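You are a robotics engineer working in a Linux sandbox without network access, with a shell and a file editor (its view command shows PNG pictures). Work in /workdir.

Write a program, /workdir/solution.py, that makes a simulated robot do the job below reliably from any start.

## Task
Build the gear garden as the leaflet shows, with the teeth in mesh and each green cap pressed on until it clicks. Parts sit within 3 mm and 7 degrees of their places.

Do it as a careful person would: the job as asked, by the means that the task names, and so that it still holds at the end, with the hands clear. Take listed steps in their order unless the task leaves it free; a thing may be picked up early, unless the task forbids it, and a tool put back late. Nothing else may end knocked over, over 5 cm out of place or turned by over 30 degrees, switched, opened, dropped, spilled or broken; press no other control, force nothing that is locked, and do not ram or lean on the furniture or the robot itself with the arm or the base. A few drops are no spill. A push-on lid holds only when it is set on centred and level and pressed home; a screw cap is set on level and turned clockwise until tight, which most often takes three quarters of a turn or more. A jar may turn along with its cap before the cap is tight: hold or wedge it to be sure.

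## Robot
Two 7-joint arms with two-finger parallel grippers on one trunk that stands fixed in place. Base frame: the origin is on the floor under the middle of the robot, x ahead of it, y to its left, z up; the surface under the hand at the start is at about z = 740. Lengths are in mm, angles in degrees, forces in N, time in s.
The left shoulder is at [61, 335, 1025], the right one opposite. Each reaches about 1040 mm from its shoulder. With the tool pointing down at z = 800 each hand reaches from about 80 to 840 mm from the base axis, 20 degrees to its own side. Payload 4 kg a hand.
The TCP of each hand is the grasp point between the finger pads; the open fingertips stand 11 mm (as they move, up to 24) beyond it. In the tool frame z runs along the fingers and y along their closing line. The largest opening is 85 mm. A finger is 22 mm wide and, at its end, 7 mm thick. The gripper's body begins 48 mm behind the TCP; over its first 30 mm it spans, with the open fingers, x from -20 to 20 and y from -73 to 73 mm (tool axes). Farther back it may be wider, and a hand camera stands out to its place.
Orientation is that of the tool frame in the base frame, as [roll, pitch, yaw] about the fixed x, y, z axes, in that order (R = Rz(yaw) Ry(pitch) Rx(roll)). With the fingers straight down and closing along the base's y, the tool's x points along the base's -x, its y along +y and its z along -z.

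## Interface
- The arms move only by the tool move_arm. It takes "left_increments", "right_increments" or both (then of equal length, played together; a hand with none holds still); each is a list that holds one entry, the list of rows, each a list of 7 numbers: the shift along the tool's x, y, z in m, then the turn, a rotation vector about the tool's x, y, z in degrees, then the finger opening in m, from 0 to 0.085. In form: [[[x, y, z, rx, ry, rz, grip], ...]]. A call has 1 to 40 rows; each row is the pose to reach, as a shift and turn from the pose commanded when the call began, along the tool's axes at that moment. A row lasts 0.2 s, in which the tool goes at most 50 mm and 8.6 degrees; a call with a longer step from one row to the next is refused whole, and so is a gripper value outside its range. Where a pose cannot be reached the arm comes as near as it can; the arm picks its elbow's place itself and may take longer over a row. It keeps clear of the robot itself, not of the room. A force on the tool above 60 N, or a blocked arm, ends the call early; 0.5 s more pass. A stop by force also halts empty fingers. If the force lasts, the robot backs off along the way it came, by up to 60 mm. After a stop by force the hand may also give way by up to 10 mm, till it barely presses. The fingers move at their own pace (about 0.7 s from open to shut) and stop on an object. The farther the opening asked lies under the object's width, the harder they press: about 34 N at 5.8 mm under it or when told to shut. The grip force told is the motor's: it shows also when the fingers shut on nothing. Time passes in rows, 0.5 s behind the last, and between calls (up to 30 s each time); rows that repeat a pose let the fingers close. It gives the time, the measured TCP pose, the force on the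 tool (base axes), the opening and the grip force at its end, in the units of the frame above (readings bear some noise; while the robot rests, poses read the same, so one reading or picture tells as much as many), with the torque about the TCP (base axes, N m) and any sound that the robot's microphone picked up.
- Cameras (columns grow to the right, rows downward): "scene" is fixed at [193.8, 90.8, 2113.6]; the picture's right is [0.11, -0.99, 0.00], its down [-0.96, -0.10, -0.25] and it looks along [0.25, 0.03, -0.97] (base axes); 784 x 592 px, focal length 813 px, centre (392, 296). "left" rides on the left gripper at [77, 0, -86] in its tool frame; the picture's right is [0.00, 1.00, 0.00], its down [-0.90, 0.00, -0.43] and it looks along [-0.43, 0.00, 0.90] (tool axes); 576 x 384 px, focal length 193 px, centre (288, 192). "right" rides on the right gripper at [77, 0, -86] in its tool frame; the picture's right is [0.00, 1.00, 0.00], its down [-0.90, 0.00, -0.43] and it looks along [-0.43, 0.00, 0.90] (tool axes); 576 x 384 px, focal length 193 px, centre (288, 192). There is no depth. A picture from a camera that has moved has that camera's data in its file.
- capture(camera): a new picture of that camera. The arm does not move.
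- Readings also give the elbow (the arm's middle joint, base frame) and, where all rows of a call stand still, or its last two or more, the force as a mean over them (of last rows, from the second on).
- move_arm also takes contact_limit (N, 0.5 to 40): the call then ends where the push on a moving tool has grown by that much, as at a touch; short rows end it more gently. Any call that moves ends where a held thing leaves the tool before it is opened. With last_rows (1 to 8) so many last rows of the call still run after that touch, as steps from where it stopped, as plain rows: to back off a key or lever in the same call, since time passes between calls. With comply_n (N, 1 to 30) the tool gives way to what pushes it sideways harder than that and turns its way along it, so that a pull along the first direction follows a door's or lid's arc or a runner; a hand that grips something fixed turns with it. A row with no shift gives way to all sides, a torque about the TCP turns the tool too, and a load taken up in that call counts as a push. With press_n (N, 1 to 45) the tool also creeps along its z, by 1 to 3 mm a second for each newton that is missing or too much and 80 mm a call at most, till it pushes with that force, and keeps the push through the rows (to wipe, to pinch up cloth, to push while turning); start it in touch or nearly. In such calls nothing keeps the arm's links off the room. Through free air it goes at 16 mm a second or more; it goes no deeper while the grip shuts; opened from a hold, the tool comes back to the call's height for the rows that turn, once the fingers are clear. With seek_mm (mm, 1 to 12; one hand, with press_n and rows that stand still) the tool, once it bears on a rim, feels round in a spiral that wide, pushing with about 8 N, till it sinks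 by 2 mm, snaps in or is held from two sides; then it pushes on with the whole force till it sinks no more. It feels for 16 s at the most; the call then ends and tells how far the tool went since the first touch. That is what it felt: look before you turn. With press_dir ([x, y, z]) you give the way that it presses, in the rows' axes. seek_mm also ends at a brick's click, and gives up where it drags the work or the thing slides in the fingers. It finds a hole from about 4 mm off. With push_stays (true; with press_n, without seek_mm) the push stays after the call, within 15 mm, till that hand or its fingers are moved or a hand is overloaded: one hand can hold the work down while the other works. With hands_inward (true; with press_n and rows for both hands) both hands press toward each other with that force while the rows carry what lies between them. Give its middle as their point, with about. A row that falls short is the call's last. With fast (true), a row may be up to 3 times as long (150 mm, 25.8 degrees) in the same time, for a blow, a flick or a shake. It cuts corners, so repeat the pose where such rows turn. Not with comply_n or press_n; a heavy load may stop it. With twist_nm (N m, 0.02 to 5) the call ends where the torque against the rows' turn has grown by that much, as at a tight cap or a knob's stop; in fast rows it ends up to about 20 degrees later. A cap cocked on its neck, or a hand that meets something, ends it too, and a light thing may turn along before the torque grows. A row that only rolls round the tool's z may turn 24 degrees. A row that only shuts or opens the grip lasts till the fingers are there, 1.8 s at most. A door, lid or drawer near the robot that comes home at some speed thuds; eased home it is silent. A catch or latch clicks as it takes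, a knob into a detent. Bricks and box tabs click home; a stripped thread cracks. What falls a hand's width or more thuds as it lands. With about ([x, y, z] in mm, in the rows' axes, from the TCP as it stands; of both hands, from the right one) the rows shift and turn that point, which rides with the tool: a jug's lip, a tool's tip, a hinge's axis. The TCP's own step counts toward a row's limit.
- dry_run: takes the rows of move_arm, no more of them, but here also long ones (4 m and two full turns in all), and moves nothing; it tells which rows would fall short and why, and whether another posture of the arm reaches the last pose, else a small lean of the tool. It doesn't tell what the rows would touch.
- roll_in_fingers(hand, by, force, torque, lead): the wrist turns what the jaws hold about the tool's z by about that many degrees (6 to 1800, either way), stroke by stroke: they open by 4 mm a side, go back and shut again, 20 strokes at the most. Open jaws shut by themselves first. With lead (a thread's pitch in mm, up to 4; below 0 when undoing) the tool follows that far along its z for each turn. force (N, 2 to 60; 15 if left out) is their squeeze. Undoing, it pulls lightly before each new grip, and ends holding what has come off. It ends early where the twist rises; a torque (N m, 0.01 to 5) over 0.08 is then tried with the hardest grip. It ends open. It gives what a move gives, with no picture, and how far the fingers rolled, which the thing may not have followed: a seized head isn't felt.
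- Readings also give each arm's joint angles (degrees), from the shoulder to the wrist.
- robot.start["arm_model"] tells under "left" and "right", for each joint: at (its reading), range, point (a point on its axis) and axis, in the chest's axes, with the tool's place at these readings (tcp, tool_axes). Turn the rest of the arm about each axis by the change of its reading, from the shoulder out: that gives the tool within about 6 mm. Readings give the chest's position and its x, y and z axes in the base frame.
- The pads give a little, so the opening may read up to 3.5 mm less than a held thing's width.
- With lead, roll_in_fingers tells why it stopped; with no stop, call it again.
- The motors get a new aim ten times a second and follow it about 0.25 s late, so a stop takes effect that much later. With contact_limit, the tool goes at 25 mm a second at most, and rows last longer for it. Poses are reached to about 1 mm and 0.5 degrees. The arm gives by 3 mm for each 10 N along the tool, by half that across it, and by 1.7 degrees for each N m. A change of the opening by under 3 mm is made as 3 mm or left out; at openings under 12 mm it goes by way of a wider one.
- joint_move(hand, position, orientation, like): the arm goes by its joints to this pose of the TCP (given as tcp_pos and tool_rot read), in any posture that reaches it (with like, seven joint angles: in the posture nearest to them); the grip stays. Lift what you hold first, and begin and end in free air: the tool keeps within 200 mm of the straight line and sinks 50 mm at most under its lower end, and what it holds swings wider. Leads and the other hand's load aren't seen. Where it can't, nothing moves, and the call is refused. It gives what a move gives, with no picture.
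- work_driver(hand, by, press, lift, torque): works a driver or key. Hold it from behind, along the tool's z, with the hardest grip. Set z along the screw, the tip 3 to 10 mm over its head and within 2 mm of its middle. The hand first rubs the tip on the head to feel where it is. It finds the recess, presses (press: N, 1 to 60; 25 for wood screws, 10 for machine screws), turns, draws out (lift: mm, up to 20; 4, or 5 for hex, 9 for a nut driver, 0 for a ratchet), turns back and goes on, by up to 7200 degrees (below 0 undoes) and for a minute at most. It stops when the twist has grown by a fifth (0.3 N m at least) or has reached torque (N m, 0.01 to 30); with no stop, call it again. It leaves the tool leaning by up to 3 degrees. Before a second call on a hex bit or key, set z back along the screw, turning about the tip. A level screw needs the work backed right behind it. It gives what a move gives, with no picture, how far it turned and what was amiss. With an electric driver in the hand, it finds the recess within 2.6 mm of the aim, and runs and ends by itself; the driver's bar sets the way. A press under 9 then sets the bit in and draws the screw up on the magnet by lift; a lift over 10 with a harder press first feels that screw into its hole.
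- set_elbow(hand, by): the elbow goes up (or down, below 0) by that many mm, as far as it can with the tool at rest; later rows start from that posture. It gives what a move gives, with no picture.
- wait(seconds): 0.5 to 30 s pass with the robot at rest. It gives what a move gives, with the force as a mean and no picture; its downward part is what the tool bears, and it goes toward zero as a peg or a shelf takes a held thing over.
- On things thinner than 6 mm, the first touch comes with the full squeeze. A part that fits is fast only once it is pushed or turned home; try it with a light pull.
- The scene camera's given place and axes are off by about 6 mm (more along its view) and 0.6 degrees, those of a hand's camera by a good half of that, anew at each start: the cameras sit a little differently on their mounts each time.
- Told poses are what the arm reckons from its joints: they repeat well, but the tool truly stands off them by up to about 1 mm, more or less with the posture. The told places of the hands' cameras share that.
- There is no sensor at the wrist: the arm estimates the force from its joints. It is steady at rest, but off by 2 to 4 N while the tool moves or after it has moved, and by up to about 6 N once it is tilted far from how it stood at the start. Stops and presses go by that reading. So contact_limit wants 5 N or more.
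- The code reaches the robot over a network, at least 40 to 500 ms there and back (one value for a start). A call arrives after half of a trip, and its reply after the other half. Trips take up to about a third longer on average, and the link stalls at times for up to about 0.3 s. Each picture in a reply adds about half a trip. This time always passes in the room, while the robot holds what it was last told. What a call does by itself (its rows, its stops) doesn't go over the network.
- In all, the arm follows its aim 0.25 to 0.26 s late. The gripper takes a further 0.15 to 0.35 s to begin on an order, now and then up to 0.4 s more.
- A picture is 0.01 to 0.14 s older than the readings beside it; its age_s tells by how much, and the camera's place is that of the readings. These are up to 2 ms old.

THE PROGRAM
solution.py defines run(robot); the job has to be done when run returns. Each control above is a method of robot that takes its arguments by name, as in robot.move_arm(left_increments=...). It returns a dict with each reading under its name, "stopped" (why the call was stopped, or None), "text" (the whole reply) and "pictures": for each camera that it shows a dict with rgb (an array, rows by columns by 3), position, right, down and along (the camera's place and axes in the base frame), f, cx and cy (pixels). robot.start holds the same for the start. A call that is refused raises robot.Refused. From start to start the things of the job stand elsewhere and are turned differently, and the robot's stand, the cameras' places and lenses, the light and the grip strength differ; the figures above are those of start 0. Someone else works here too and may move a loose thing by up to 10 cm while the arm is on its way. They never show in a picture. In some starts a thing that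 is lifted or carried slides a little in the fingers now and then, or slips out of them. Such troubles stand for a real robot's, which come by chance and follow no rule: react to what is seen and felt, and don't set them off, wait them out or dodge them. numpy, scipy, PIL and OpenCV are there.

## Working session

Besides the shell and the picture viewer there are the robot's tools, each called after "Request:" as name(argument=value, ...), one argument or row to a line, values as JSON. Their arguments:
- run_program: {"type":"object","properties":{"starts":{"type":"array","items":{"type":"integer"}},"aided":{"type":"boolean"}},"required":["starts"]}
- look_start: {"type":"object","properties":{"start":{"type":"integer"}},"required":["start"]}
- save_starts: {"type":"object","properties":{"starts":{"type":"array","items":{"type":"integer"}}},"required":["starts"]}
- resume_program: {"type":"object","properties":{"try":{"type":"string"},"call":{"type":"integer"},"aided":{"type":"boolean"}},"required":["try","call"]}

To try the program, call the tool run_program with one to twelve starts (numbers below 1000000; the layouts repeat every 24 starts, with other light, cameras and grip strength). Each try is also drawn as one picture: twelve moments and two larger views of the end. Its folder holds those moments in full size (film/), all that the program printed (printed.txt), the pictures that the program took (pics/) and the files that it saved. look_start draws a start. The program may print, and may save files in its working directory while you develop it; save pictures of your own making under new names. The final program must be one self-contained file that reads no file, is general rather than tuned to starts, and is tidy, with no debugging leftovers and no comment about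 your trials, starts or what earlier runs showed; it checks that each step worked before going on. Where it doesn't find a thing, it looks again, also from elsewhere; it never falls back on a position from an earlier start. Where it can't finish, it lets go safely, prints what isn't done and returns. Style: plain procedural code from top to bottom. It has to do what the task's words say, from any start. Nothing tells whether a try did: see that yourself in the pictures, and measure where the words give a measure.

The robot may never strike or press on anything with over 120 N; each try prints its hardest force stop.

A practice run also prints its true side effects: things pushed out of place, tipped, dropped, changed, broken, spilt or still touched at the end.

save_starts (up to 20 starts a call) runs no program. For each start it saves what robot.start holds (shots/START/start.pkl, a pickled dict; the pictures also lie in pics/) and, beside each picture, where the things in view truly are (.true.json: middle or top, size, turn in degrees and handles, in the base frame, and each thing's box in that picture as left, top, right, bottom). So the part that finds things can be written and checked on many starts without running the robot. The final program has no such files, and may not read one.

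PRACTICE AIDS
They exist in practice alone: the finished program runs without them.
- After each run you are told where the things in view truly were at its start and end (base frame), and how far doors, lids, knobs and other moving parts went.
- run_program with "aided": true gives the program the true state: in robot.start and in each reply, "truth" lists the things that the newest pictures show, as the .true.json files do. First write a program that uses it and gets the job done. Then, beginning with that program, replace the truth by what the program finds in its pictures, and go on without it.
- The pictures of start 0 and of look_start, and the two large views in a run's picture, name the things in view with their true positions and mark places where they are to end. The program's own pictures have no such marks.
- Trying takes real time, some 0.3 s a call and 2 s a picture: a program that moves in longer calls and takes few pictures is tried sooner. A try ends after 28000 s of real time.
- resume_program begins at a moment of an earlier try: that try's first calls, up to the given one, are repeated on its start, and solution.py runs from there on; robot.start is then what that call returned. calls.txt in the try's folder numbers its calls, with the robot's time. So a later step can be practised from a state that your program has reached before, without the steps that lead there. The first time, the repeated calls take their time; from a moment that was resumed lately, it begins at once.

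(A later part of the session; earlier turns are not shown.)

Request:
run_program(
  starts=[28,33,34,43,24,27],
  aided=true,
)

```text
start 28: the program ran to its end; ended at 1116 s after 747 calls; force stops 0; side effects: none; picture: runs/023_start28/film.png
truly, at the start (base frame, mm): wooden axle middle [522.0, -3.0, 763.0], turned 108.0 degrees; red gear middle [631.0, 475.0, 770.0], turned -90.0 degrees; wooden axle middle [472.0, -72.0, 774.0], turned 149.0 degrees; yellow gear middle [755.0, 109.0, 761.0], turned 61.0 degrees; wooden axle middle [763.0, 25.0, 774.0], turned 151.0 degrees; blue gear middle [509.0, 473.0, 757.0], turned -8.0 degrees; wooden axle middle [709.0, 244.0, 774.0], turned 77.0 degrees; orange gear middle [561.0, 359.0, 761.0], turned 95.0 degrees; wooden axle middle [579.0, -244.0, 748.0], turned -167.0 degrees; purple gear middle [771.0, 495.0, 761.0], turned -82.0 degrees; wooden axle middle [702.0, -112.0, 774.0], turned -5.0 degrees; pink gear middle [755.0, 337.0, 761.0], turned 152.0 degrees; daisy disc middle [763.0, -95.0, 765.0], turned -90.0 degrees; axle cap middle [649.0, -176.0, 757.0], turned -155.0 degrees; axle cap middle [480.0, -193.0, 757.0], turned -97.0 degrees; axle cap middle [656.0, -79.0, 757.0], turned -51.0 degrees
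truly, at the end (base frame, mm): red gear middle [586.0, 268.0, 796.0], turned -172.0 degrees; yellow gear middle [625.0, 235.0, 787.0], turned -91.0 degrees; blue gear middle [609.0, 192.0, 783.0], turned 0.0 degrees; orange gear middle [638.0, 158.0, 787.0], turned 90.0 degrees; purple gear middle [617.0, 110.0, 787.0], turned -86.0 degrees; pink gear middle [590.0, 61.0, 787.0], turned 150.0 degrees; daisy disc middle [609.0, 192.0, 795.0], turned 20.0 degrees; axle cap middle [617.0, 111.0, 809.0], turned -130.0 degrees; axle cap middle [590.0, 61.0, 809.0], turned -88.0 degrees; axle cap middle [638.0, 157.0, 809.0], turned -56.0 degrees; axle cap middle [624.0, 235.0, 809.0], turned 5.0 degrees; axle cap middle [585.0, 268.0, 809.0], turned -54.0 degrees; axle cap middle [609.0, 192.0, 809.0], turned -136.0 degrees; yellow t-shirt middle [570.0, -475.0, 762.0], its own corners (two of the hem, then the upper outer ends) [[520.0, -498.0, 743.0], [574.0, -469.0, 742.0], [603.0, -537.0, 741.0], [526.0, -360.0, 741.0]], the middle of its top edge [615.0, -440.0, 742.0], 22% lying open; towel middle [534.0, 690.0, 764.0], its own corners [[489.0, 815.0, 741.0], [589.0, 708.0, 741.0], [419.0, 608.0, 745.0], [560.0, 799.0, 767.0]], 16% lying open; axle holder middle [548.0, -97.0, 759.0], turned -90.0 degrees
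The gear garden is built.

start 33: the program ran to its end; ended at 1570 s after 1050 calls; force stops 0; side effects: none; picture: runs/023_start33/film.png
truly, at the start (base frame, mm): wooden axle middle [454.0, 27.0, 753.0], turned 160.0 degrees; red gear middle [497.0, 605.0, 770.0], turned 106.0 degrees; wooden axle middle [446.0, 43.0, 765.0], turned -58.0 degrees; yellow gear middle [756.0, 466.0, 761.0], turned 156.0 degrees; wooden axle middle [628.0, 82.0, 757.0], turned -104.0 degrees; blue gear middle [623.0, 483.0, 757.0], turned 143.0 degrees; wooden axle middle [755.0, 59.0, 774.0], turned 134.0 degrees; orange gear middle [453.0, 349.0, 757.0], turned -67.0 degrees; wooden axle middle [519.0, 87.0, 774.0], turned -77.0 degrees; purple gear middle [691.0, 607.0, 761.0], turned -168.0 degrees; wooden axle middle [650.0, 73.0, 774.0], turned 103.0 degrees; pink gear middle [769.0, 314.0, 761.0], turned 123.0 degrees; daisy disc middle [763.0, 5.0, 765.0], turned -90.0 degrees; axle cap middle [778.0, -84.0, 757.0], turned -35.0 degrees; axle cap middle [621.0, -40.0, 757.0], turned -36.0 degrees; axle cap middle [725.0, 215.0, 757.0], turned 37.0 degrees
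truly, at the end (base frame, mm): red gear middle [586.0, 368.0, 796.0], turned -39.0 degrees; yellow gear middle [624.0, 335.0, 787.0], turned 116.0 degrees; blue gear middle [609.0, 291.0, 783.0], turned 88.0 degrees; orange gear middle [638.0, 257.0, 787.0], turned -65.0 degrees; purple gear middle [617.0, 211.0, 787.0], turned 107.0 degrees; pink gear middle [591.0, 161.0, 787.0], turned 170.0 degrees; daisy disc middle [609.0, 292.0, 795.0], turned -140.0 degrees; axle cap middle [617.0, 211.0, 809.0], turned -10.0 degrees; axle cap middle [638.0, 257.0, 809.0], turned -36.0 degrees; axle cap middle [585.0, 368.0, 809.0], turned 44.0 degrees; axle cap middle [624.0, 335.0, 809.0], turned 7.0 degrees; axle cap middle [609.0, 292.0, 809.0], turned 121.0 degrees; axle cap middle [591.0, 162.0, 809.0], turned -98.0 degrees; yellow t-shirt middle [570.0, -375.0, 762.0], its own corners (two of the hem, then the upper outer ends) [[519.0, -398.0, 743.0], [574.0, -369.0, 742.0], [602.0, -437.0, 741.0], [526.0, -260.0, 741.0]], the middle of its top edge [615.0, -340.0, 742.0], 22% lying open; garden panel middle [593.0, 265.0, 760.0], turned -90.0 degrees
Setback: the right hand touched something on its way to the axle
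Setback: the left hand touched something on its way to the axle
Setback: the axle would not go on its place
Setback: the right hand has lost its load
Setback: no way was found to fetch the axle
Setback: no way was found to fetch the axle
Setback: no way was found to fetch the axle
Setback: no way was found to fetch the axle
The gear garden is built.

start 34: the program ran to its end; ended at 1153 s after 794 calls; force stops 0; side effects: none; picture: runs/023_start34/film.png
truly, at the start (base frame, mm): wooden axle middle [425.0, -93.0, 765.0], turned -60.0 degrees; red gear middle [631.0, 425.0, 770.0], turned -90.0 degrees; wooden axle middle [426.0, -134.0, 765.0], turned -115.0 degrees; yellow gear middle [758.0, 162.0, 761.0], turned 92.0 degrees; wooden axle middle [703.0, -254.0, 765.0], turned 147.0 degrees; blue gear middle [533.0, 342.0, 757.0], turned 68.0 degrees; wooden axle middle [565.0, -231.0, 763.0], turned -163.0 degrees; orange gear middle [411.0, 127.0, 752.0], turned 35.0 degrees; wooden axle middle [606.0, -136.0, 774.0], turned -117.0 degrees; purple gear middle [772.0, 382.0, 761.0], turned 110.0 degrees; wooden axle middle [739.0, -66.0, 774.0], turned 37.0 degrees; pink gear middle [626.0, 307.0, 761.0], turned -86.0 degrees; daisy disc middle [763.0, -145.0, 765.0], turned -90.0 degrees; axle cap middle [730.0, -6.0, 757.0], turned -21.0 degrees; axle cap middle [457.0, -237.0, 750.0], turned 90.0 degrees; axle cap middle [766.0, -204.0, 757.0], turned 170.0 degrees
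truly, at the end (base frame, mm): red gear middle [585.0, 218.0, 796.0], turned -99.0 degrees; yellow gear middle [624.0, 185.0, 787.0], turned -64.0 degrees; blue gear middle [609.0, 142.0, 783.0], turned 15.0 degrees; orange gear middle [638.0, 107.0, 787.0], turned 26.0 degrees; purple gear middle [617.0, 61.0, 787.0], turned 136.0 degrees; pink gear middle [590.0, 11.0, 787.0], turned -157.0 degrees; daisy disc middle [608.0, 142.0, 795.0], turned 20.0 degrees; axle cap middle [608.0, 142.0, 809.0], turned -18.0 degrees; axle cap middle [624.0, 185.0, 809.0], turned -59.0 degrees; axle cap middle [616.0, 61.0, 809.0], turned -168.0 degrees; axle cap middle [590.0, 12.0, 809.0], turned 90.0 degrees; axle cap middle [585.0, 218.0, 809.0], turned 89.0 degrees; axle cap middle [638.0, 107.0, 809.0], turned -89.0 degrees; yellow t-shirt middle [570.0, -525.0, 762.0], its own corners (two of the hem, then the upper outer ends) [[520.0, -548.0, 743.0], [574.0, -519.0, 742.0], [603.0, -587.0, 741.0], [526.0, -410.0, 741.0]], the middle of its top edge [615.0, -490.0, 742.0], 22% lying open; towel middle [534.0, 640.0, 764.0], its own corners [[489.0, 765.0, 741.0], [589.0, 658.0, 741.0], [419.0, 558.0, 745.0], [560.0, 749.0, 767.0]], 16% lying open; axle holder middle [548.0, -147.0, 759.0], turned -90.0 degrees
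Setback: the left hand was stopped: stopped in row 1 (left hand): the held thing left the tool; the commanded pose is now the measured one
Setback: the purple gear is not where it was
The gear garden is built.

start 43: the program ran to its end; ended at 1002 s after 714 calls; force stops 0; side effects: none; picture: runs/023_start43/film.png
truly, at the start (base frame, mm): wooden axle middle [444.0, -140.0, 748.0], turned -179.0 degrees; red gear middle [580.0, 308.0, 770.0], turned 93.0 degrees; wooden axle middle [465.0, -144.0, 754.0], turned -70.0 degrees; yellow gear middle [671.0, 324.0, 761.0], turned 13.0 degrees; wooden axle middle [583.0, -54.0, 763.0], turned -177.0 degrees; blue gear middle [448.0, 392.0, 753.0], turned 11.0 degrees; wooden axle middle [774.0, 17.0, 774.0], turned -21.0 degrees; orange gear middle [395.0, 290.0, 752.0], turned -44.0 degrees; wooden axle middle [743.0, -82.0, 774.0], turned 0.0 degrees; purple gear middle [732.0, 465.0, 761.0], turned -125.0 degrees; wooden axle middle [426.0, -56.0, 765.0], turned -103.0 degrees; pink gear middle [747.0, 215.0, 761.0], turned -43.0 degrees; daisy disc middle [763.0, -145.0, 765.0], turned -90.0 degrees; axle cap middle [647.0, -196.0, 757.0], turned -48.0 degrees; axle cap middle [700.0, -108.0, 757.0], turned 139.0 degrees; axle cap middle [456.0, -241.0, 750.0], turned -82.0 degrees
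truly, at the end (base frame, mm): wooden axle middle [617.0, 61.0, 783.0], turned 169.0 degrees; red gear middle [580.0, 308.0, 770.0], turned 93.0 degrees; wooden axle middle [465.0, -137.0, 754.0], turned -45.0 degrees; yellow gear middle [671.0, 324.0, 761.0], turned 13.0 degrees; wooden axle middle [585.0, 218.0, 783.0], turned -159.0 degrees; blue gear middle [448.0, 392.0, 753.0], turned 11.0 degrees; wooden axle middle [637.0, 108.0, 783.0], turned 20.0 degrees; orange gear middle [395.0, 290.0, 752.0], turned -44.0 degrees; wooden axle middle [608.0, 143.0, 783.0], turned -8.0 degrees; purple gear middle [732.0, 465.0, 761.0], turned -125.0 degrees; wooden axle middle [590.0, 12.0, 783.0], turned -108.0 degrees; pink gear middle [747.0, 215.0, 761.0], turned -43.0 degrees; daisy disc middle [763.0, -145.0, 765.0], turned -90.0 degrees; axle cap middle [647.0, -196.0, 757.0], turned -48.0 degrees; axle cap middle [700.0, -108.0, 757.0], turned 139.0 degrees; axle cap middle [456.0, -241.0, 750.0], turned -82.0 degrees
Setback: the left hand fell short of its goal
Setback: the left hand fell short of its goal
Setback: the left hand touched something on its way to the axle
Setback: the right hand touched something on its way to the axle
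Setback: the right hand touched something on its way to the axle
Setback: the left hand touched something on its way to the axle
Setback: the cap is not where it was
Setback: no way was found to fetch the axle
Setback: no way was found to fetch the axle
Setback: no way was found to fetch the axle
Setback: no way was found to fetch the axle
Setback: no way was found to fetch the axle
Setback: no way was found to fetch the axle
Setback: no way was found to fetch the axle
Setback: no way was found to fetch the axle
Setback: no way was found to fetch the axle
Setback: no way was found to fetch the axle
Setback: no way was found to fetch the axle
Not done: axle (1 not in place), blue gear (1 not in place), yellow gear (1 not in place), red gear (1 not in place), orange gear (1 not in place), purple gear (1 not in place), pink gear (1 not in place), daisy (1 not in place), cap (6 not in place)

start 24: the program ran to its end; ended at 1411 s after 932 calls; force stops 0; side effects: gears yellow broken; picture: runs/023_start24/film.png
truly, at the start (base frame, mm): wooden axle middle [415.0, -84.0, 748.0], turned 11.0 degrees; red gear middle [631.0, 475.0, 770.0], turned -90.0 degrees; wooden axle middle [441.0, -70.0, 748.0], turned 175.0 degrees; yellow gear middle [638.0, 364.0, 761.0], turned 35.0 degrees; wooden axle middle [525.0, -5.0, 774.0], turned 16.0 degrees; blue gear middle [464.0, 420.0, 756.0], turned 54.0 degrees; wooden axle middle [704.0, -128.0, 774.0], turned -110.0 degrees; orange gear middle [366.0, 160.0, 752.0], turned -141.0 degrees; wooden axle middle [485.0, -193.0, 774.0], turned 83.0 degrees; purple gear middle [763.0, 398.0, 761.0], turned 103.0 degrees; wooden axle middle [628.0, -105.0, 757.0], turned 54.0 degrees; pink gear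 middle [773.0, 232.0, 761.0], turned -117.0 degrees; daisy disc middle [763.0, -95.0, 765.0], turned -90.0 degrees; axle cap middle [713.0, 37.0, 757.0], turned -146.0 degrees; axle cap middle [690.0, -59.0, 757.0], turned -36.0 degrees; axle cap middle [750.0, 53.0, 757.0], turned -85.0 degrees
truly, at the end (base frame, mm): red gear middle [586.0, 268.0, 796.0], turned -165.0 degrees; yellow gear middle [624.0, 235.0, 787.0], turned 35.0 degrees; blue gear middle [609.0, 192.0, 783.0], turned 116.0 degrees; orange gear middle [638.0, 158.0, 787.0], turned 166.0 degrees; purple gear middle [617.0, 111.0, 787.0], turned 74.0 degrees; pink gear middle [590.0, 62.0, 787.0], turned -75.0 degrees; daisy disc middle [609.0, 192.0, 795.0], turned 10.0 degrees; axle cap middle [609.0, 192.0, 809.0], turned -142.0 degrees; axle cap middle [616.0, 111.0, 809.0], turned -37.0 degrees; axle cap middle [585.0, 268.0, 809.0], turned 84.0 degrees; axle cap middle [590.0, 62.0, 809.0], turned -20.0 degrees; axle cap middle [624.0, 235.0, 809.0], turned 116.0 degrees; axle cap middle [638.0, 157.0, 809.0], turned -63.0 degrees; yellow t-shirt middle [570.0, -475.0, 762.0], its own corners (two of the hem, then the upper outer ends) [[520.0, -498.0, 743.0], [574.0, -469.0, 742.0], [603.0, -537.0, 741.0], [526.0, -360.0, 741.0]], the middle of its top edge [615.0, -440.0, 742.0], 22% lying open; towel middle [534.0, 690.0, 764.0], its own corners [[489.0, 815.0, 741.0], [589.0, 708.0, 741.0], [419.0, 608.0, 745.0], [560.0, 799.0, 767.0]], 16% lying open; axle holder middle [548.0, -97.0, 759.0], turned -90.0 degrees
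Setback: the axle is not on its seat
Setback: the left hand was stopped: stopped in row 6 (left hand): the held thing left the tool; the commanded pose is now the measured one
Setback: the right hand was stopped: stopped in row 15 (right hand): the held thing left the tool; the commanded pose is now the measured one
Setback: the cap would not go on its place
The gear garden is built.

start 27: the program ran to its end; ended at 1392 s after 860 calls; force stops 0; side effects: none; picture: runs/023_start27/film.png
truly, at the start (base frame, mm): wooden axle middle [523.0, -52.0, 781.0], turned -90.0 degrees; red gear middle [474.0, 481.0, 770.0], turned -103.0 degrees; wooden axle middle [423.0, -93.0, 765.0], turned 25.0 degrees; yellow gear middle [752.0, 138.0, 761.0], turned -93.0 degrees; wooden axle middle [580.0, -252.0, 748.0], turned 17.0 degrees; blue gear middle [775.0, 362.0, 757.0], turned -35.0 degrees; wooden axle middle [434.0, -161.0, 765.0], turned 148.0 degrees; orange gear middle [449.0, 267.0, 757.0], turned -108.0 degrees; wooden axle middle [450.0, -19.0, 765.0], turned -77.0 degrees; purple gear middle [731.0, 516.0, 761.0], turned 34.0 degrees; wooden axle middle [711.0, -191.0, 774.0], turned -159.0 degrees; pink gear middle [640.0, 439.0, 761.0], turned 6.0 degrees; daisy disc middle [763.0, -95.0, 765.0], turned -90.0 degrees; axle cap middle [618.0, -153.0, 757.0], turned 85.0 degrees; axle cap middle [766.0, -209.0, 750.0], turned 4.0 degrees; axle cap middle [754.0, -11.0, 757.0], turned -171.0 degrees
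truly, at the end (base frame, mm): red gear middle [586.0, 268.0, 796.0], turned -72.0 degrees; yellow gear middle [624.0, 235.0, 787.0], turned -61.0 degrees; blue gear middle [609.0, 192.0, 783.0], turned -96.0 degrees; orange gear middle [638.0, 157.0, 787.0], turned -152.0 degrees; purple gear middle [616.0, 111.0, 787.0], turned 74.0 degrees; pink gear middle [590.0, 61.0, 787.0], turned 29.0 degrees; daisy disc middle [609.0, 193.0, 795.0], turned 20.0 degrees; axle cap middle [616.0, 111.0, 809.0], turned 114.0 degrees; axle cap middle [638.0, 157.0, 809.0], turned -118.0 degrees; axle cap middle [585.0, 268.0, 809.0], turned 157.0 degrees; axle cap middle [609.0, 192.0, 809.0], turned -46.0 degrees; axle cap middle [624.0, 235.0, 809.0], turned 14.0 degrees; axle cap middle [590.0, 61.0, 809.0], turned -80.0 degrees; yellow t-shirt middle [570.0, -475.0, 762.0], its own corners (two of the hem, then the upper outer ends) [[520.0, -498.0, 743.0], [574.0, -469.0, 742.0], [603.0, -537.0, 741.0], [526.0, -360.0, 741.0]], the middle of its top edge [615.0, -440.0, 742.0], 22% lying open; towel middle [534.0, 690.0, 764.0], its own corners [[489.0, 815.0, 741.0], [589.0, 708.0, 741.0], [419.0, 608.0, 745.0], [560.0, 799.0, 767.0]], 16% lying open; axle holder middle [548.0, -97.0, 759.0], turned -90.0 degrees
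Setback: no way was found to fetch the axle
Setback: the left hand has lost its load
The gear garden is built.
```

```bash
cd /workdir && grep -n -E "PLAN (yellow|red|orange|purple|pink)|grip 2[12]|grip 28|send|TROUBLE" runs/023_start24/log.txt | grep -v press_n | cut -c1-220; echo; grep -h -E "grip 2[12]" runs/023_start*/log.txt | awk '{print $4,$6,$7}' | tr '\n' ';'; grep -l -i crack runs/023*/*.txt
```

```text
32:  202  315    grip 21.8 -> 22.5 0.1
41:  240  360    grip 21.8 -> 21.6 0.0
51:  280  407    grip 21.8 -> 21.6 0.0
54:  285  412 TROUBLE in bring the axle is not on its seat
62:  327  454    grip 21.8 -> 21.6 0.1
72:  364  494    grip 21.8 -> 21.6 0.1
82:  399  533    grip 21.8 -> 21.6 0.0
92:  449  584    grip 21.8 -> 21.6 0.1
106:  497  634 PLAN yellow left cost 2.0 pick [638.1 364.3 786.9] lean 0v side 10 open 34.0 | place [623.9 235.5 812.7] lean 0v side 10 1 
107:  507  643    send left {} [638.2 364.4 786.8] F [0.5 0.4 1.6] gap 24.3 stopped in row 3 (left hand): the held thing left the tool; the commanded pose is now the measured one ['heard: crack']
108:  507  643    grip 22.5 -> 24.3 1.1
109:  511  646    grip 22.5 -> 22.8 0.1
110:  514  649    grip 22.1 -> 22.5 0.5
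111:  518  652    grip 21.7 -> 21.9 1.4
119:  543  689 PLAN red left cost 1.7 pick [631.1 475.3 786.6] lean 0v side 70 open 34.0 | place [585.  268.5 812.7] lean 0v side -5 0 
120:  553  697    grip 22.5 -> 23.7 3.3
128:  577  730 PLAN orange left cost 2.7 pick [368.  158.8 778. ] lean 5v side -21 open 34.0 | place [638.2 155.1 813.6] lean 5v side -70 3 
129:  588  738    grip 22.5 -> 23.1 2.2
137:  617  774 PLAN purple left cost 3.5 pick [760.6 401.7 788.2] lean 10v side 123 open 34.0 | place [615.9 115.2 814.3] lean 10v side 90 4 
138:  627  782    grip 22.5 -> 23.7 1.2
139:  631  785    grip 22.5 -> 23.7 2.8
151:  662  819 PLAN pink left cost 5.7 pick [765.4 228.4 789.2] lean 20v side -153 open 34.0 | place [586.8  53.9 815. ] lean 20v side -110 5 
152:  672  825    grip 22.5 -> 24.0 3.5
153:  674  827    send left {} [765.9 228.3 868. ] F [-1.2 -0.7 -0.5] gap 22.5 stopped in row 6 (left hand): the held thing left the tool; the commanded pose is now the measured one []
154:  674  827 TROUBLE in move the left hand was stopped: stopped in row 6 (left hand): the held thing left the tool; the commanded pose is now the measured one
161:  724  861 PLAN pink left cost 7.6 pick [766.1 229.2 788.7] lean 20v side -156 open 34.0 | place [586.   54.2 815. ] lean 20v side -116 5 
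163:  734  867    grip 22.5 -> 23.7 3.4
183:  819  938    send right {} [422.3  56.4 877. ] F [-1.5  0.6 -1.3] gap 0.0 stopped in row 15 (right hand): the held thing left the tool; the commanded pose is now the measured one ['heard: thud']
184:  819  938 TROUBLE in move the right hand was stopped: stopped in row 15 (right hand): the held thing left the tool; the commanded pose is now the measured one
257: 1120 1434 TROUBLE in put_down the cap would not go on its place

21.8 22.5 0.1;21.8 21.6 0.0;21.8 21.6 0.0;21.8 21.6 0.1;21.8 21.6 0.1;21.8 21.6 0.0;21.8 21.6 0.1;22.5 24.3 1.1;22.5 22.8 0.1;22.1 22.5 0.5;21.7 21.9 1.4;22.5 23.7 3.3;22.5 23.1 2.2;22.5 23.7 1.2;22.5 23.7 2.8;22.5 24.0 3.5;22.5 23.7 3.4;21.8 21.7 0.1;21.8 21.7 0.0;21.8 21.7 0.1;21.8 21.7 0.1;21.8 21.7 0.1;21.8 21.7 0.1;21.8 21.7 0.1;22.5 23.1 2.4;22.5 23.4 2.1;22.5 23.1 0.3;22.5 22.8 1.2;22.1 23.1 1.1;21.7 26.2 1.5;22.5 22.4 0.2;22.5 22.4 0.1;22.1 22.4 0.1;21.7 22.0 1.4;22.5 23.4 3.3;22.5 23.4 2.4;21.8 21.6 0.0;21.8 21.6 0.1;21.8 21.6 0.2;21.8 21.6 0.0;21.8 21.6 0.0;21.8 21.6 0.0;21.8 21.6 0.1;22.5 23.1 2.4;22.5 23.6 1.1;22.5 23.6 2.7;22.5 23.1 2.2;22.5 23.1 1.9;22.5 23.1 1.8;21.8 21.6 0.1;21.8 21.6 0.0;21.8 21.6 0.1;21.8 21.6 0.1;21.8 21.6 0.0;21.8 21.6 0.0;21.8 21.6 0.1;21.8 21.6 0.0;22.5 22.8 1.7;22.5 23.7 1.6;22.5 23.7 1.2;22.5 23.1 1.2;22.1 22.8 1.9;22.5 23.7 2.7;22.5 23.1 1.8;21.8 21.7 0.1;21.8 21.7 0.1;21.8 21.7 0.1;21.8 21.7 0.0;21.8 21.7 0.0;21.8 21.7 0.1;22.5 23.2 1.9;22.5 23.2 1.0;22.5 22.8 1.9;22.5 23.6 2.0;22.5 23.2 1.4;22.5 23.2 2.1;22.5 22.8 2.2;21.8 21.5 0.1;21.8 21.5 0.0;21.8 21.5 0.1;21.8 21.5 0.0;21.8 21.5 0.1;runs/023_start24/log.txt
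```

```bash
cd /workdir && grep -v -E "find_parts 2 views|found 0.[6-8]" runs/023_start43/log.txt | cut -c1-200 | head -120
```

```text
   41   41 calibrate left (array([596.1, 115.2, 771.7]), -0.10049709863374923) [ 0.9 -0.1 -2.4  0.1  0.   0.1]
  100  105 calibrate right (array([595. , 115.4, 770.8]), 0.04277883303062081) [ 0.2  1.4 -5.3 -0.1  0.1 -0.1]
  120  130 blocks [([516.0, -25.0], [676.0, 255.0], 772), ([468.0, -246.0], [955.0, 477.0], 750), ([506.0, -211.0], [590.0, -83.0], 771), ([830.0, -99.0], [1106.0, 321.0], 1001)]
  120  262   found 0.58 cap [ 456.8 -241.1  748.5] t90 h5 err [ 0.8 -0.1 -1.5] t88
  120  262   found 0.58 axle [ 464.6 -144.5  753.6] t119 h-164 err [-0.4 -0.5 -0.4] t118
  120  262   found 0.43 axle [426.5 -56.2 765.6] t0 h134 err [ 0.5 -0.2  0.6] t0
  120  262   found 0.37 axle [ 443.9 -140.   748.2] t100 h-132 err [-0.1 -0.   0.2] t100
  120  262 find_parts 21 views, to #38 missing {'orange': 1}
  155  287    refit #40 True 0.44 axle [426.  -56.4 764.6] t0 h2 err [-0.  -0.4 -0.4] t0
  158  292    refit #42 True 0.48 axle [ 443.7 -140.   747.8] t100 h-132 err [-0.3  0.  -0.2] t100
  209  349 find_parts 21 views, to #63 missing {'orange': 1}
  255  397   found 0.42 orange [396.3 290.  752.1] t0 h1 err [ 1.3 -0.   0.1] t0 yaw -0.0
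  255  397 find_parts 18 views, to #81 missing {}
  265  405    refit #83 True 0.68 orange [396.4 289.8 752. ] t0 h1 err [ 1.4 -0.2  0. ] t0 yaw -0.1
  272  413    refit #85 True 0.75 axle [583.4 -54.1 763.4] t65 h90 err [ 0.4 -0.1  0.4] t66
  272  415 PLAN axle left cost 3.6 pick [583.5 -41.1 784.9] lean 30^ side -90 open 21.8 | place [588.7 204.4 804.5] lean 35v side -80 0 
  282  423    grip 0.0 -> 11.5 23.5
  287  430    in hand #87 11.5 axle [573.9 291.2 854.1] t0 h-56 err [ 1.9 -0.8  0.1] t1 | moved [-0.   0.1  0.4] [-0.   0.   0.3] 
  287  430    seat 0 offset [ 0.2 -0.7  0. ]
  295  440    lower short 0.2 xy [-0.3  0.4] F [ 4.8 -1.3  0.8]
  297  442    grip 21.8 -> 21.5 0.1
  302  446    refit #90 True 0.77 axle [586.7 217.5 784. ] t0 h-106 err [ 1.7 -0.5  1. ] t0
  313  458    refit #92 True 0.81 axle [743.1 -81.3 774.5] t0 h-2 err [0.1 0.7 0.5] t0
  313  459 PLAN axle right cost 1.8 pick [738.2 -86.7 795.1] lean 10^ side 48 open 21.8 | place [603.4 136.8 803.3] lean 10^ side 50 2 
  323  467    grip 0.0 -> 11.5 23.7
  328  474    in hand #94 11.5 axle [567.6 108.4 854.7] t2 h35 err [-0.4  0.4  0.7] t0 | moved [-0.3 -0.  -0. ] [ 0.  -1.6  0.1] 
  328  474    seat 2 offset [0. 0. 0.]
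  336  484    lower short 0.7 xy [ 0.1 -0. ] F [0.  0.  1.7]
  338  486    grip 21.8 -> 21.5 0.0
  343  491    refit #97 True 0.71 axle [608.4 142.5 781.9] t0 h172 err [ 0.4 -0.5 -1.1] t0
  348  497    refit #99 True 0.40 axle [426.  -56.3 765.7] t0 h-76 err [ 0.  -0.3  0.7] t0
  348  498 PLAN axle right cost 0.8 pick [426.  -56.3 784.7] lean 0v side 44 open 21.8 | place [590.   11.7 801.8] lean 0v side 40 5 
  358  505    grip 0.0 -> 12.0 24.0
  361  510    in hand #101 12.0 axle [529.5 -39.4 853.1] t0 h51 err [ 0.5 -0.4  0.1] t0 | moved [0.7 0.1 0.5] [ 0.1 -0.4  0. ] 
  361  510    seat 5 offset [ 0.  -0.2  0. ]
  370  519    lower short -0.0 xy [0.1 0.4] F [-2.3  2.5 -1.1]
  371  521    grip 21.8 -> 21.5 0.1
  376  526    refit #104 True 0.74 axle [590.1  11.4 782.1] t0 h131 err [ 0.1 -0.6 -0.9] t0
  392  541    refit #106 True 0.73 axle [774.7  16.7 775.2] t0 h138 err [ 0.7 -0.3  1.2] t0
  392  544 PLAN axle left cost 3.3 pick [764.9  13.5 796.6] lean 25v side -162 open 21.8 | place [633.5  97.9 805. ] lean 25v side -120 3 
  403  551    grip 0.0 -> 12.0 24.3
  408  557    in hand #108 11.5 axle [673.3 168.3 854.2] t1 h-103 err [ 1.3 -0.7  1.2] t0 | moved [-0.3  0.  -0. ] [ 0.  -0.6 -0.2] 
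  408  557    seat 3 offset [0.1 0.1 0. ]
  416  567    lower short 0.3 xy [0.1 0.2] F [ 2.4 -0.7  0.6]
  418  569    grip 21.8 -> 21.5 0.0
  422  574    refit #111 True 0.75 axle [638.4 106.9 784. ] t0 h-119 err [ 1.4 -1.1  1. ] t0
  433  583 TROUBLE in move the left hand fell short of its goal
  452  599 TROUBLE in move the left hand fell short of its goal
  470  617    refit #115 True 0.47 axle [ 444.6 -140.3  749.7] t100 h-131 err [ 0.6 -0.3  1.7] t100
  476  623    refit #117 True 0.39 axle [ 445.2 -141.   747.8] t102 h-133 err [ 1.2 -1.  -0.2] t100
  476  628 PLAN axle left cost 4.3 pick [ 441.  -145.5  768.1] lean 2^ side 47 open 21.8 | place [408.5 -59.3 769.6] lean 0v side 60 None nudging
  487  635    lower short 13.8 xy [ 0.1 -1.6] F [ 1.8 -0.8  1.4]
  487  635 TROUBLE in pick_up the left hand touched something on its way to the axle
  505  653    refit #120 True 0.39 axle [ 444.2 -140.2  748.1] t101 h-132 err [ 0.2 -0.2  0.1] t100
  505  656   found 0.37 axle [ 618.3 -247.8  762.3] t66 h152
  505  664 PLAN axle right cost 4.9 pick [ 440.3 -144.5  768.5] lean 1^ side 48 open 21.8 | place [410.9 -47.4 768.8] lean 0v side -30 None nudging
  519  670    lower short 12.6 xy [-0.1 -0.6] F [-0.7  0.4  0.7]
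  519  670 TROUBLE in pick_up the right hand touched something on its way to the axle
  529  680    refit #123 False 0.37 axle [ 618.3 -247.8  762.3] t66 h152
  529  680    forget axle [ 618.3 -247.8  762.3] t66 h152 None
  538  692    refit #125 True 0.63 axle [ 464.7 -144.5  753.5] t120 h-165 err [-0.3  0.5 -0.5] t119
  538  709 PLAN axle right cost 9.0 pick [ 450.2 -144.4  771.5] lean 26^ side 10 open 21.8 | place [416.7 -23.8 770.2] lean 5^ side -60 None nudging
  556  715    lower short 16.5 xy [0.1 0.1] F [-0.9  2.  -2.2]
  556  715 TROUBLE in pick_up the right hand touched something on its way to the axle
  607  774 find_parts 19 views, to #145 missing {}
  648  811    refit #151 True 0.59 axle [ 465.5 -145.6  754.3] t120 h-164 err [ 0.5 -0.6  0.3] t119
  648  814   found 0.39 axle [ 473.1 -143.5  774.1] t7 h-158
  648  818 PLAN axle left cost 12.9 pick [ 441.3 -152.5  763. ] lean 65^ side 16 open 21.8 | place [597.4  64.2 801.2] lean 55v side 170 4 nudging
  660  824    lower short 16.4 xy [1.4 0.1] F [-1.9  0.4  2.7]
  660  824 TROUBLE in pick_up the left hand touched something on its way to the axle
  678  837    refit #154 False 0.39 axle [ 473.1 -143.5  774.1] t7 h-158
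  678  837    forget axle [ 473.1 -143.5  774.1] t7 h-158 None
  684  842    refit #156 True 0.44 axle [ 444.5 -141.2  748.8] t99 h-131 err [ 0.5 -1.2  0.8] t100
  684  851 PLAN axle left cost 10.8 pick [ 430.2 -157.5  765.8] lean 49^ side 49 open 21.8 | place [598.1  67.7 802.3] lean 50v side 160 4 nudging
  698  856    lower short 1.6 xy [-0.9 -1.5] F [-0.2 -0.8  3.9]
  700  857    grip 0.0 -> 12.0 23.8
  710  866    in hand #158 12.0 axle [673.8  39.8 852.4] t2 h74 err [ 0.8 -2.2  1.4] t3 | moved [ 0.5 -0.1  0.2] [ 0.   0.2 -2.6] 
  710  866    seat 4 offset [ 0.4 -1.3  0. ]
  711  868    in hand #159 12.0 axle [617.4  59.7 853. ] t0 h62 err [ 1.4 -2.3  1. ] t1 | moved [0. 0. 0.] [0. 0. 0.] AGAIN
  718  873    lower short 0.3 xy [ 0.4 -0.1] F [-2.5  0.3  2.8]
  720  875    grip 21.8 -> 21.5 0.1
  725  878    refit #161 True 0.82 axle [617.5  59.6 784. ] t0 h-118 err [ 0.5 -1.4  1. ] t0
  733  887    refit #163 False 0.63 axle [ 465.7 -145.9  754.2] t120 h-163 err [ 0.7 -8.9  0.2] t119
  733  887    forget axle [ 465.7 -145.9  754.2] t120 h-163 err [ 0.7 -8.9  0.2] t119 None
  733  892   found 0.41 axle [581.2 -85.8 763.4] t62 h-171
  745  902    refit #165 True 0.68 axle [ 464.7 -137.2  755.1] t119 h-124 err [-0.3 -0.2  1.1] t119
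  774  921    refit #167 True 0.77 cap [645.8 -69.9 757. ] t0 h-155
  774  921    refit #167 False 0.41 axle [581.2 -85.8 763.4] t62 h-171
  774  921    forget axle [581.2 -85.8 763.4] t62 h-171 None
  774  922 PLAN axle right cost 2.1 pick [645.8 -69.9 776.3] lean 0v side 15 open 30.0 | place [ 726.  -279.3  767.6] lean 0v side 10 None clearing
  780  925 TROUBLE in pick_up the cap is not where it was
  791  932    refit #170 True 0.60 axle [ 464.7 -136.8  754. ] t119 h-124 err [-0.3  0.2  0. ] t119
  791  937 TROUBLE in checked_plan no way was found to fetch the axle
  806  945    refit #172 True 0.59 axle [ 464.9 -136.9  753.3] t119 h-124 err [-0.1  0.1 -0.7] t119
  806  948   found 0.38 axle [529.2 -30.1 763.3] t63 h-168
  806  948 TROUBLE in checked_plan no way was found to fetch the axle
  819  957    refit #174 True 0.61 axle [ 464.8 -136.5  753.6] t119 h-124 err [-0.2  0.5 -0.4] t119
  823  960    refit #176 False 0.38 axle [529.2 -30.1 763.3] t63 h-168
  823  960    forget axle [529.2 -30.1 763.3] t63 h-168 None
  823  960 TROUBLE in checked_plan no way was found to fetch the axle
  833  967    refit #178 True 0.60 axle [ 464.6 -136.3  754.9] t120 h-124 err [-0.4  0.7  0.9] t119
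  833  971 TROUBLE in checked_plan no way was found to fetch the axle
  886 1015 find_parts 19 views, to #197 missing {}
  905 1025    refit #199 True 0.61 axle [ 464.7 -136.7  753.7] t120 h-124 err [-0.3  0.3 -0.3] t119
  905 1029 TROUBLE in checked_plan no way was found to fetch the axle
  919 1038    refit #201 True 0.62 axle [ 464.8 -136.6  753.2] t119 h-124 err [-0.2  0.4 -0.8] t119
  919 1042 TROUBLE in checked_plan no way was found to fetch the axle
  934 1051    refit #203 True 0.60 axle [ 464.9 -136.6  753.6] t119 h-124 err [-0.1  0.4 -0.4] t119
  934 1056 TROUBLE in checked_plan no way was found to fetch the axle
  948 1065    refit #205 True 0.57 axle [ 464.8 -136.9  753.4] t120 h-124 err [-0.2  0.1 -0.6] t119
  948 1069 TROUBLE in checked_plan no way was found to fetch the axle
  963 1079    refit #207 True 0.60 axle [ 464.8 -137.   753.6] t119 h-124 err [-0.2  0.  -0.4] t119
  963 1082   found 0.39 axle [529.7 -31.6 764.9] t72 h-177
  963 1082 TROUBLE in checked_plan no way was found to fetch the axle
  978 1092    refit #209 True 0.61 axle [ 464.8 -136.7  753.5] t119 h-124 err [-0.2  0.3 -0.5] t119
  982 1095    refit #211 False 0.39 axle [529.7 -31.6 764.9] t72 h-177
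  982 1095    forget axle [529.7 -31.6 764.9] t72 h-177 None
  982 1095 TROUBLE in checked_plan no way was found to fetch the axle
  992 1103    refit #213 True 0.62 axle [ 464.8 -136.8  753.9] t119 h-124 err [-0.2  0.2 -0.1] t119
  992 1107 TROUBLE in checked_plan no way was found to fetch the axle
```

```bash
cd /workdir && ls dev/*.py | tr '\n' ' '; grep -v -E "find_parts 2 views|found 0.[6-8]" runs/023_start33/log.txt | cut -c1-190 | sed -n '4,85p'
```

```text
dev/common.py dev/crop.py dev/e1.py dev/e2.py dev/e3.py dev/e4.py dev/e5.py dev/e6.py dev/e7.py dev/e8.py dev/full.py dev/lib0.py dev/mont.py dev/sheet.py dev/t1.py dev/t10.py dev/t11.py dev/t12.py dev/t13.py dev/t14.py dev/t15.py dev/t16.py dev/t17.py dev/t18.py dev/t19.py dev/t2.py dev/t20.py dev/t21.py dev/t22.py dev/t23.py dev/t24.py dev/t25.py dev/t26.py dev/t27.py dev/t28.py dev/t3.py dev/t30.py dev/t31.py dev/t32.py dev/t33.py dev/t4.py dev/t5.py dev/t6.py dev/t7.py dev/t8.py dev/t9.py dev/trace.py dev/truth.py dev/vl.py   127  238   found 0.57 pink [768.9 313.9 761.1] t0 h15 err [-0.1 -0.1  0.1] t0 yaw 0.4
  127  238   found 0.59 axle [453.7  26.8 753.1] t117 h179 err [-0.3 -0.2  0.1] t116
  127  238   found 0.39 axle [678.9 381.5 758.3] t110 h-83
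  127  238 find_parts 21 views, to #38 missing {}
  166  267    refit #40 False 0.39 axle [678.9 381.5 758.3] t110 h-83
  166  267    forget axle [678.9 381.5 758.3] t110 h-83 None
  178  283 find_parts 5 views, to #45 missing {'axle': 1}
  202  310    refit #51 True 0.56 axle [454.2  26.3 752.8] t116 h179 err [ 0.2 -0.7 -0.2] t116
  202  310   found 0.35 axle [523.6 409.  756.7] t91 h-0
  202  311 PLAN axle right cost 8.2 pick [432.3  26.6 767.7] lean 46v side 179 open 21.8 | place [611.9 269.4 796. ] lean 70^ side 100 2 
  212  319    lower short 7.0 xy [-0.8  0.1] F [1.6 0.3 1.3]
  212  319 TROUBLE in pick_up the right hand touched something on its way to the axle
  232  339    refit #54 True 0.66 axle [454.4  27.4 753.3] t115 h170 err [0.4 0.4 0.3] t117
  245  357    refit #56 True 0.67 axle [755.1  59.3 773.7] t0 h-38 err [ 0.1  0.3 -0.3] t0
  245  359 PLAN axle left cost 2.8 pick [749.3  56.9 794.7] lean 15v side -158 open 21.8 | place [585.9 156.6 804. ] lean 15v side -130 5 
  255  368    grip 0.0 -> 12.0 26.7
  260  374    in hand #58 12.0 axle [645.1 227.5 853.1] t1 h-125 err [ 0.1  0.5 -0.9] t0 | moved [-0.3 -0.1 -0.2] [-0.  -0.9  0.3] 
  260  374    seat 5 offset [-0.3  0.5  0. ]
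  268  385    lower short -0.3 xy [0.4 0.1] F [ 0.1 -0.3  1.4]
  270  387    grip 21.8 -> 21.6 0.1
  275  393    refit #61 True 0.74 axle [589.8 161.6 782.2] t0 h-122 err [-0.2  0.6 -0.8] t0
  283  402    refit #63 True 0.76 axle [649.9  72.8 774.4] t0 h37 err [-0.1 -0.2  0.4] t0
  283  403 PLAN axle left cost 0.7 pick [649.9  72.8 793.4] lean 0v side -23 open 21.8 | place [637.6 257.  802. ] lean 0v side -20 3 
  293  411    grip 0.0 -> 12.0 27.0
  297  416    in hand #65 12.0 axle [580.7 278.1 851.9] t1 h-12 err [-0.3  0.1 -0.1] t0 | moved [-0.1 -0.   0.3] [ 0.  -1.5  0. ] 
  297  416    seat 3 offset [0.3 0.3 0. ]
  306  426    lower short -0.3 xy [0.1 0.1] F [-0.1  0.5  1.9]
  307  428    grip 21.8 -> 21.6 0.0
  312  433    refit #68 True 0.77 axle [637.7 257.  782. ] t0 h7 err [-0.3  0.  -1. ] t0
  320  444    refit #70 True 0.73 axle [628.2  82.3 758. ] t99 h19 err [0.2 0.3 1. ] t100
  320  449 PLAN axle left cost 3.9 pick [636.7  85.2 778.3] lean 9v side 19 open 21.8 | place [424.5 137.3 768.7] lean 10v side -60 None 
  333  457    grip 0.0 -> 11.6 27.0
  339  464    in hand #72 11.6 axle [419.2 145.6 835.5] t99 h-60 err [ 0.2 -0.4 -0.5] t100 | moved [-0.  -0.   0.2] [-0.   0.8 -0.3] 
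  349  476    lower short 1.1 xy [-0.  -0.5] F [ 0.5 -0.3  2.1]
  352  479    grip 21.8 -> 21.6 0.1
  366  492    refit #75 True 0.62 axle [419.7 144.8 747.7] t99 h-60 err [-0.3 -0.2 -0.3] t100
  366  493 PLAN axle right cost 8.3 pick [428.2 130.3 768.3] lean 29v side -60 open 21.8 | place [593.4 214.7 796. ] lean 70^ side -10 4 
  377  502    grip 0.0 -> 11.6 27.3
  383  510    in hand #77 11.6 axle [549.5 161.8 852.5] t1 h-125 err [-0.5 -0.2  0.5] t1 | moved [-0.6 -0.  -0.4] [0.  0.1 0.7] 
  383  510    seat 4 offset [0.2 0.2 0. ]
  392  522    lower short 0.1 xy [-0.6  0.2] F [0.4 0.8 1.6]
  393  524    grip 21.8 -> 21.6 0.1
  398  529    refit #80 True 0.77 axle [615.6 211.4 782.8] t0 h155 err [-0.4  0.4 -0.2] t0
  415  545    refit #82 True 0.81 axle [518.5  86.8 774.1] t0 h53 err [-0.5 -0.2  0.1] t0
  415  545 PLAN axle left cost 1.0 pick [518.5  86.8 793.1] lean 0v side -87 open 21.8 | place [608.  292.1 802. ] lean 0v side -80 2 
  425  553    grip 0.0 -> 11.6 26.7
  429  560    in hand #84 11.6 axle [597.4 351.4 853.1] t1 h-74 err [-0.6  0.4  0.1] t0 | moved [-0.3  0.  -0. ] [-0.  -0.7  0. ] 
  429  560    seat 2 offset [-0.1 -0.2  0. ]
  438  570    lower short 0.1 xy [-0.2  0.5] F [-0.2 -0.5  2.5]
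  440  574    grip 21.8 -> 21.6 0.0
  445  579    refit #87 True 0.68 axle [607.9 292.2 782.9] t0 h126 err [-0.1  0.2 -0.1] t0
  455  588    refit #89 True 0.66 axle [454.2  27.4 753.9] t116 h171 err [0.2 0.4 0.9] t117
  455  589 PLAN axle left cost 11.9 pick [432.5  31.  768.8] lean 46v side 171 open 21.8 | place [623.8 358.4 796.2] lean 70^ side -90 1 nudging
  464  596    lower short 9.3 xy [-0.2 -0.3] F [-0.4 -0.4  2.1]
  464  596 TROUBLE in pick_up the left hand touched something on its way to the axle
  483  613    refit #92 True 0.63 axle [463.2  42.4 753.6] t67 h-19 err [-0.8  0.4 -0.4] t68
  483  614 PLAN axle left cost 5.4 pick [472.5  39.2 778.2] lean 17v side -19 open 21.8 | place [627.  353.8 801.6] lean 50^ side -100 1 nudging
  493  624    grip 0.0 -> 11.6 26.6
  499  633    in hand #94 11.6 axle [568.6 368.7 851.6] t1 h71 err [0.6 1.7 2.6] t8 | moved [-2.1 -0.  -1.3] [-0.   1.2 -0.4] 
  499  633    seat 1 offset [-0.2 -0.5  0. ]
  502  637    in hand #95 11.6 axle [622.4 330.7 854.2] t2 h66 err [-0.6 -2.3  4.2] t9 | moved [ 3.5 -0.   2.6] [-0.   1.7 -0.5] AGAIN
  504  639    in hand #96 11.6 axle [623.4 334.7 853.2] t0 h-27 err [ 0.4 -3.3  4.2] t11 | moved [0. 0. 0.] [0. 0. 0.] AGAIN
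  510  646    lower short 17.0 xy [ 0.3 -0. ] F [ 3.1 -1.4  1. ]
  512  650    lower short 16.3 xy [-0.1 -0.8] F [ 1.5 -2.6  1. ]
  515  653    lower short 16.5 xy [-0.4  0.5] F [ 2.2 -2.5  0.8]
  517  657    lower short 15.6 xy [0.8 0.2] F [ 2.6 -1.5 -0.7]
  520  661    lower short 15.3 xy [-0.6  0. ] F [ 3.1 -1.2  0.2]
  522  664    lower short 15.2 xy [ 0.3 -0.7] F [ 2.  -1.2  0.5]
  524  667    lower short 14.2 xy [-0.1  1. ] F [ 1.2 -1.4  0. ]
  527  671    lower short 13.7 xy [-0.6 -1.3] F [ 2.2 -1.4 -0.6]
  530  674    lower short 13.2 xy [0.2 0.7] F [ 1.5 -1.7  1.2]
  534  678    lower short 12.3 xy [-0.2 -0.1] F [ 2.2 -2.   0.4]
  537  682    lower short 11.0 xy [0.9 0.2] F [ 2.9 -2.  -1.2]
  540  686    lower short 10.8 xy [-0.7 -0.5] F [ 2.7 -0.5  0.5]
  543  690    lower short 10.6 xy [0.3 0. ] F [ 2.4 -1.4 -0.2]
  546  694    lower short 10.4 xy [ 0.  -0.1] F [ 2.4 -2.2  1.2]
  549  698    lower short 10.1 xy [-0.4  0.4] F [ 1.7 -2.2  0.1]
  552  702    lower short 9.9 xy [ 0.1 -0.4] F [ 3.  -2.7  1.1]
  556  706    lower short 9.7 xy [-0.2  0.4] F [ 2.4 -2.7  0.6]
  558  711    in hand #97 11.6 axle [564.1 359.9 851.9] t14 h-92 err [ 0.1 -4.1 -1.1] t37 | moved [-3.3  0.  -2. ] [  0.  -13.7   0.3] 
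  558  711    seat 1 offset [ 0.2 -0.   0. ]
  560  714    in hand #98 11.6 axle [624.1 334.7 853. ] t0 h-152 err [-0.9 -4.3  0. ] t23 | moved [0. 0. 0.] [0. 0. 0.] AGAIN
```

```bash
cd /workdir && grep -n -B3 -A14 "21.7 -> 26.2" runs/023_start34/log.txt | cut -c1-230; cat runs/021_start4/log.txt runs/022_start4/log.txt | grep -v found | cut -c1-200 | tail -40
```

```text
cat: runs/021_start4/log.txt: No such file or directory
cat: runs/022_start4/log.txt: No such file or directory
```

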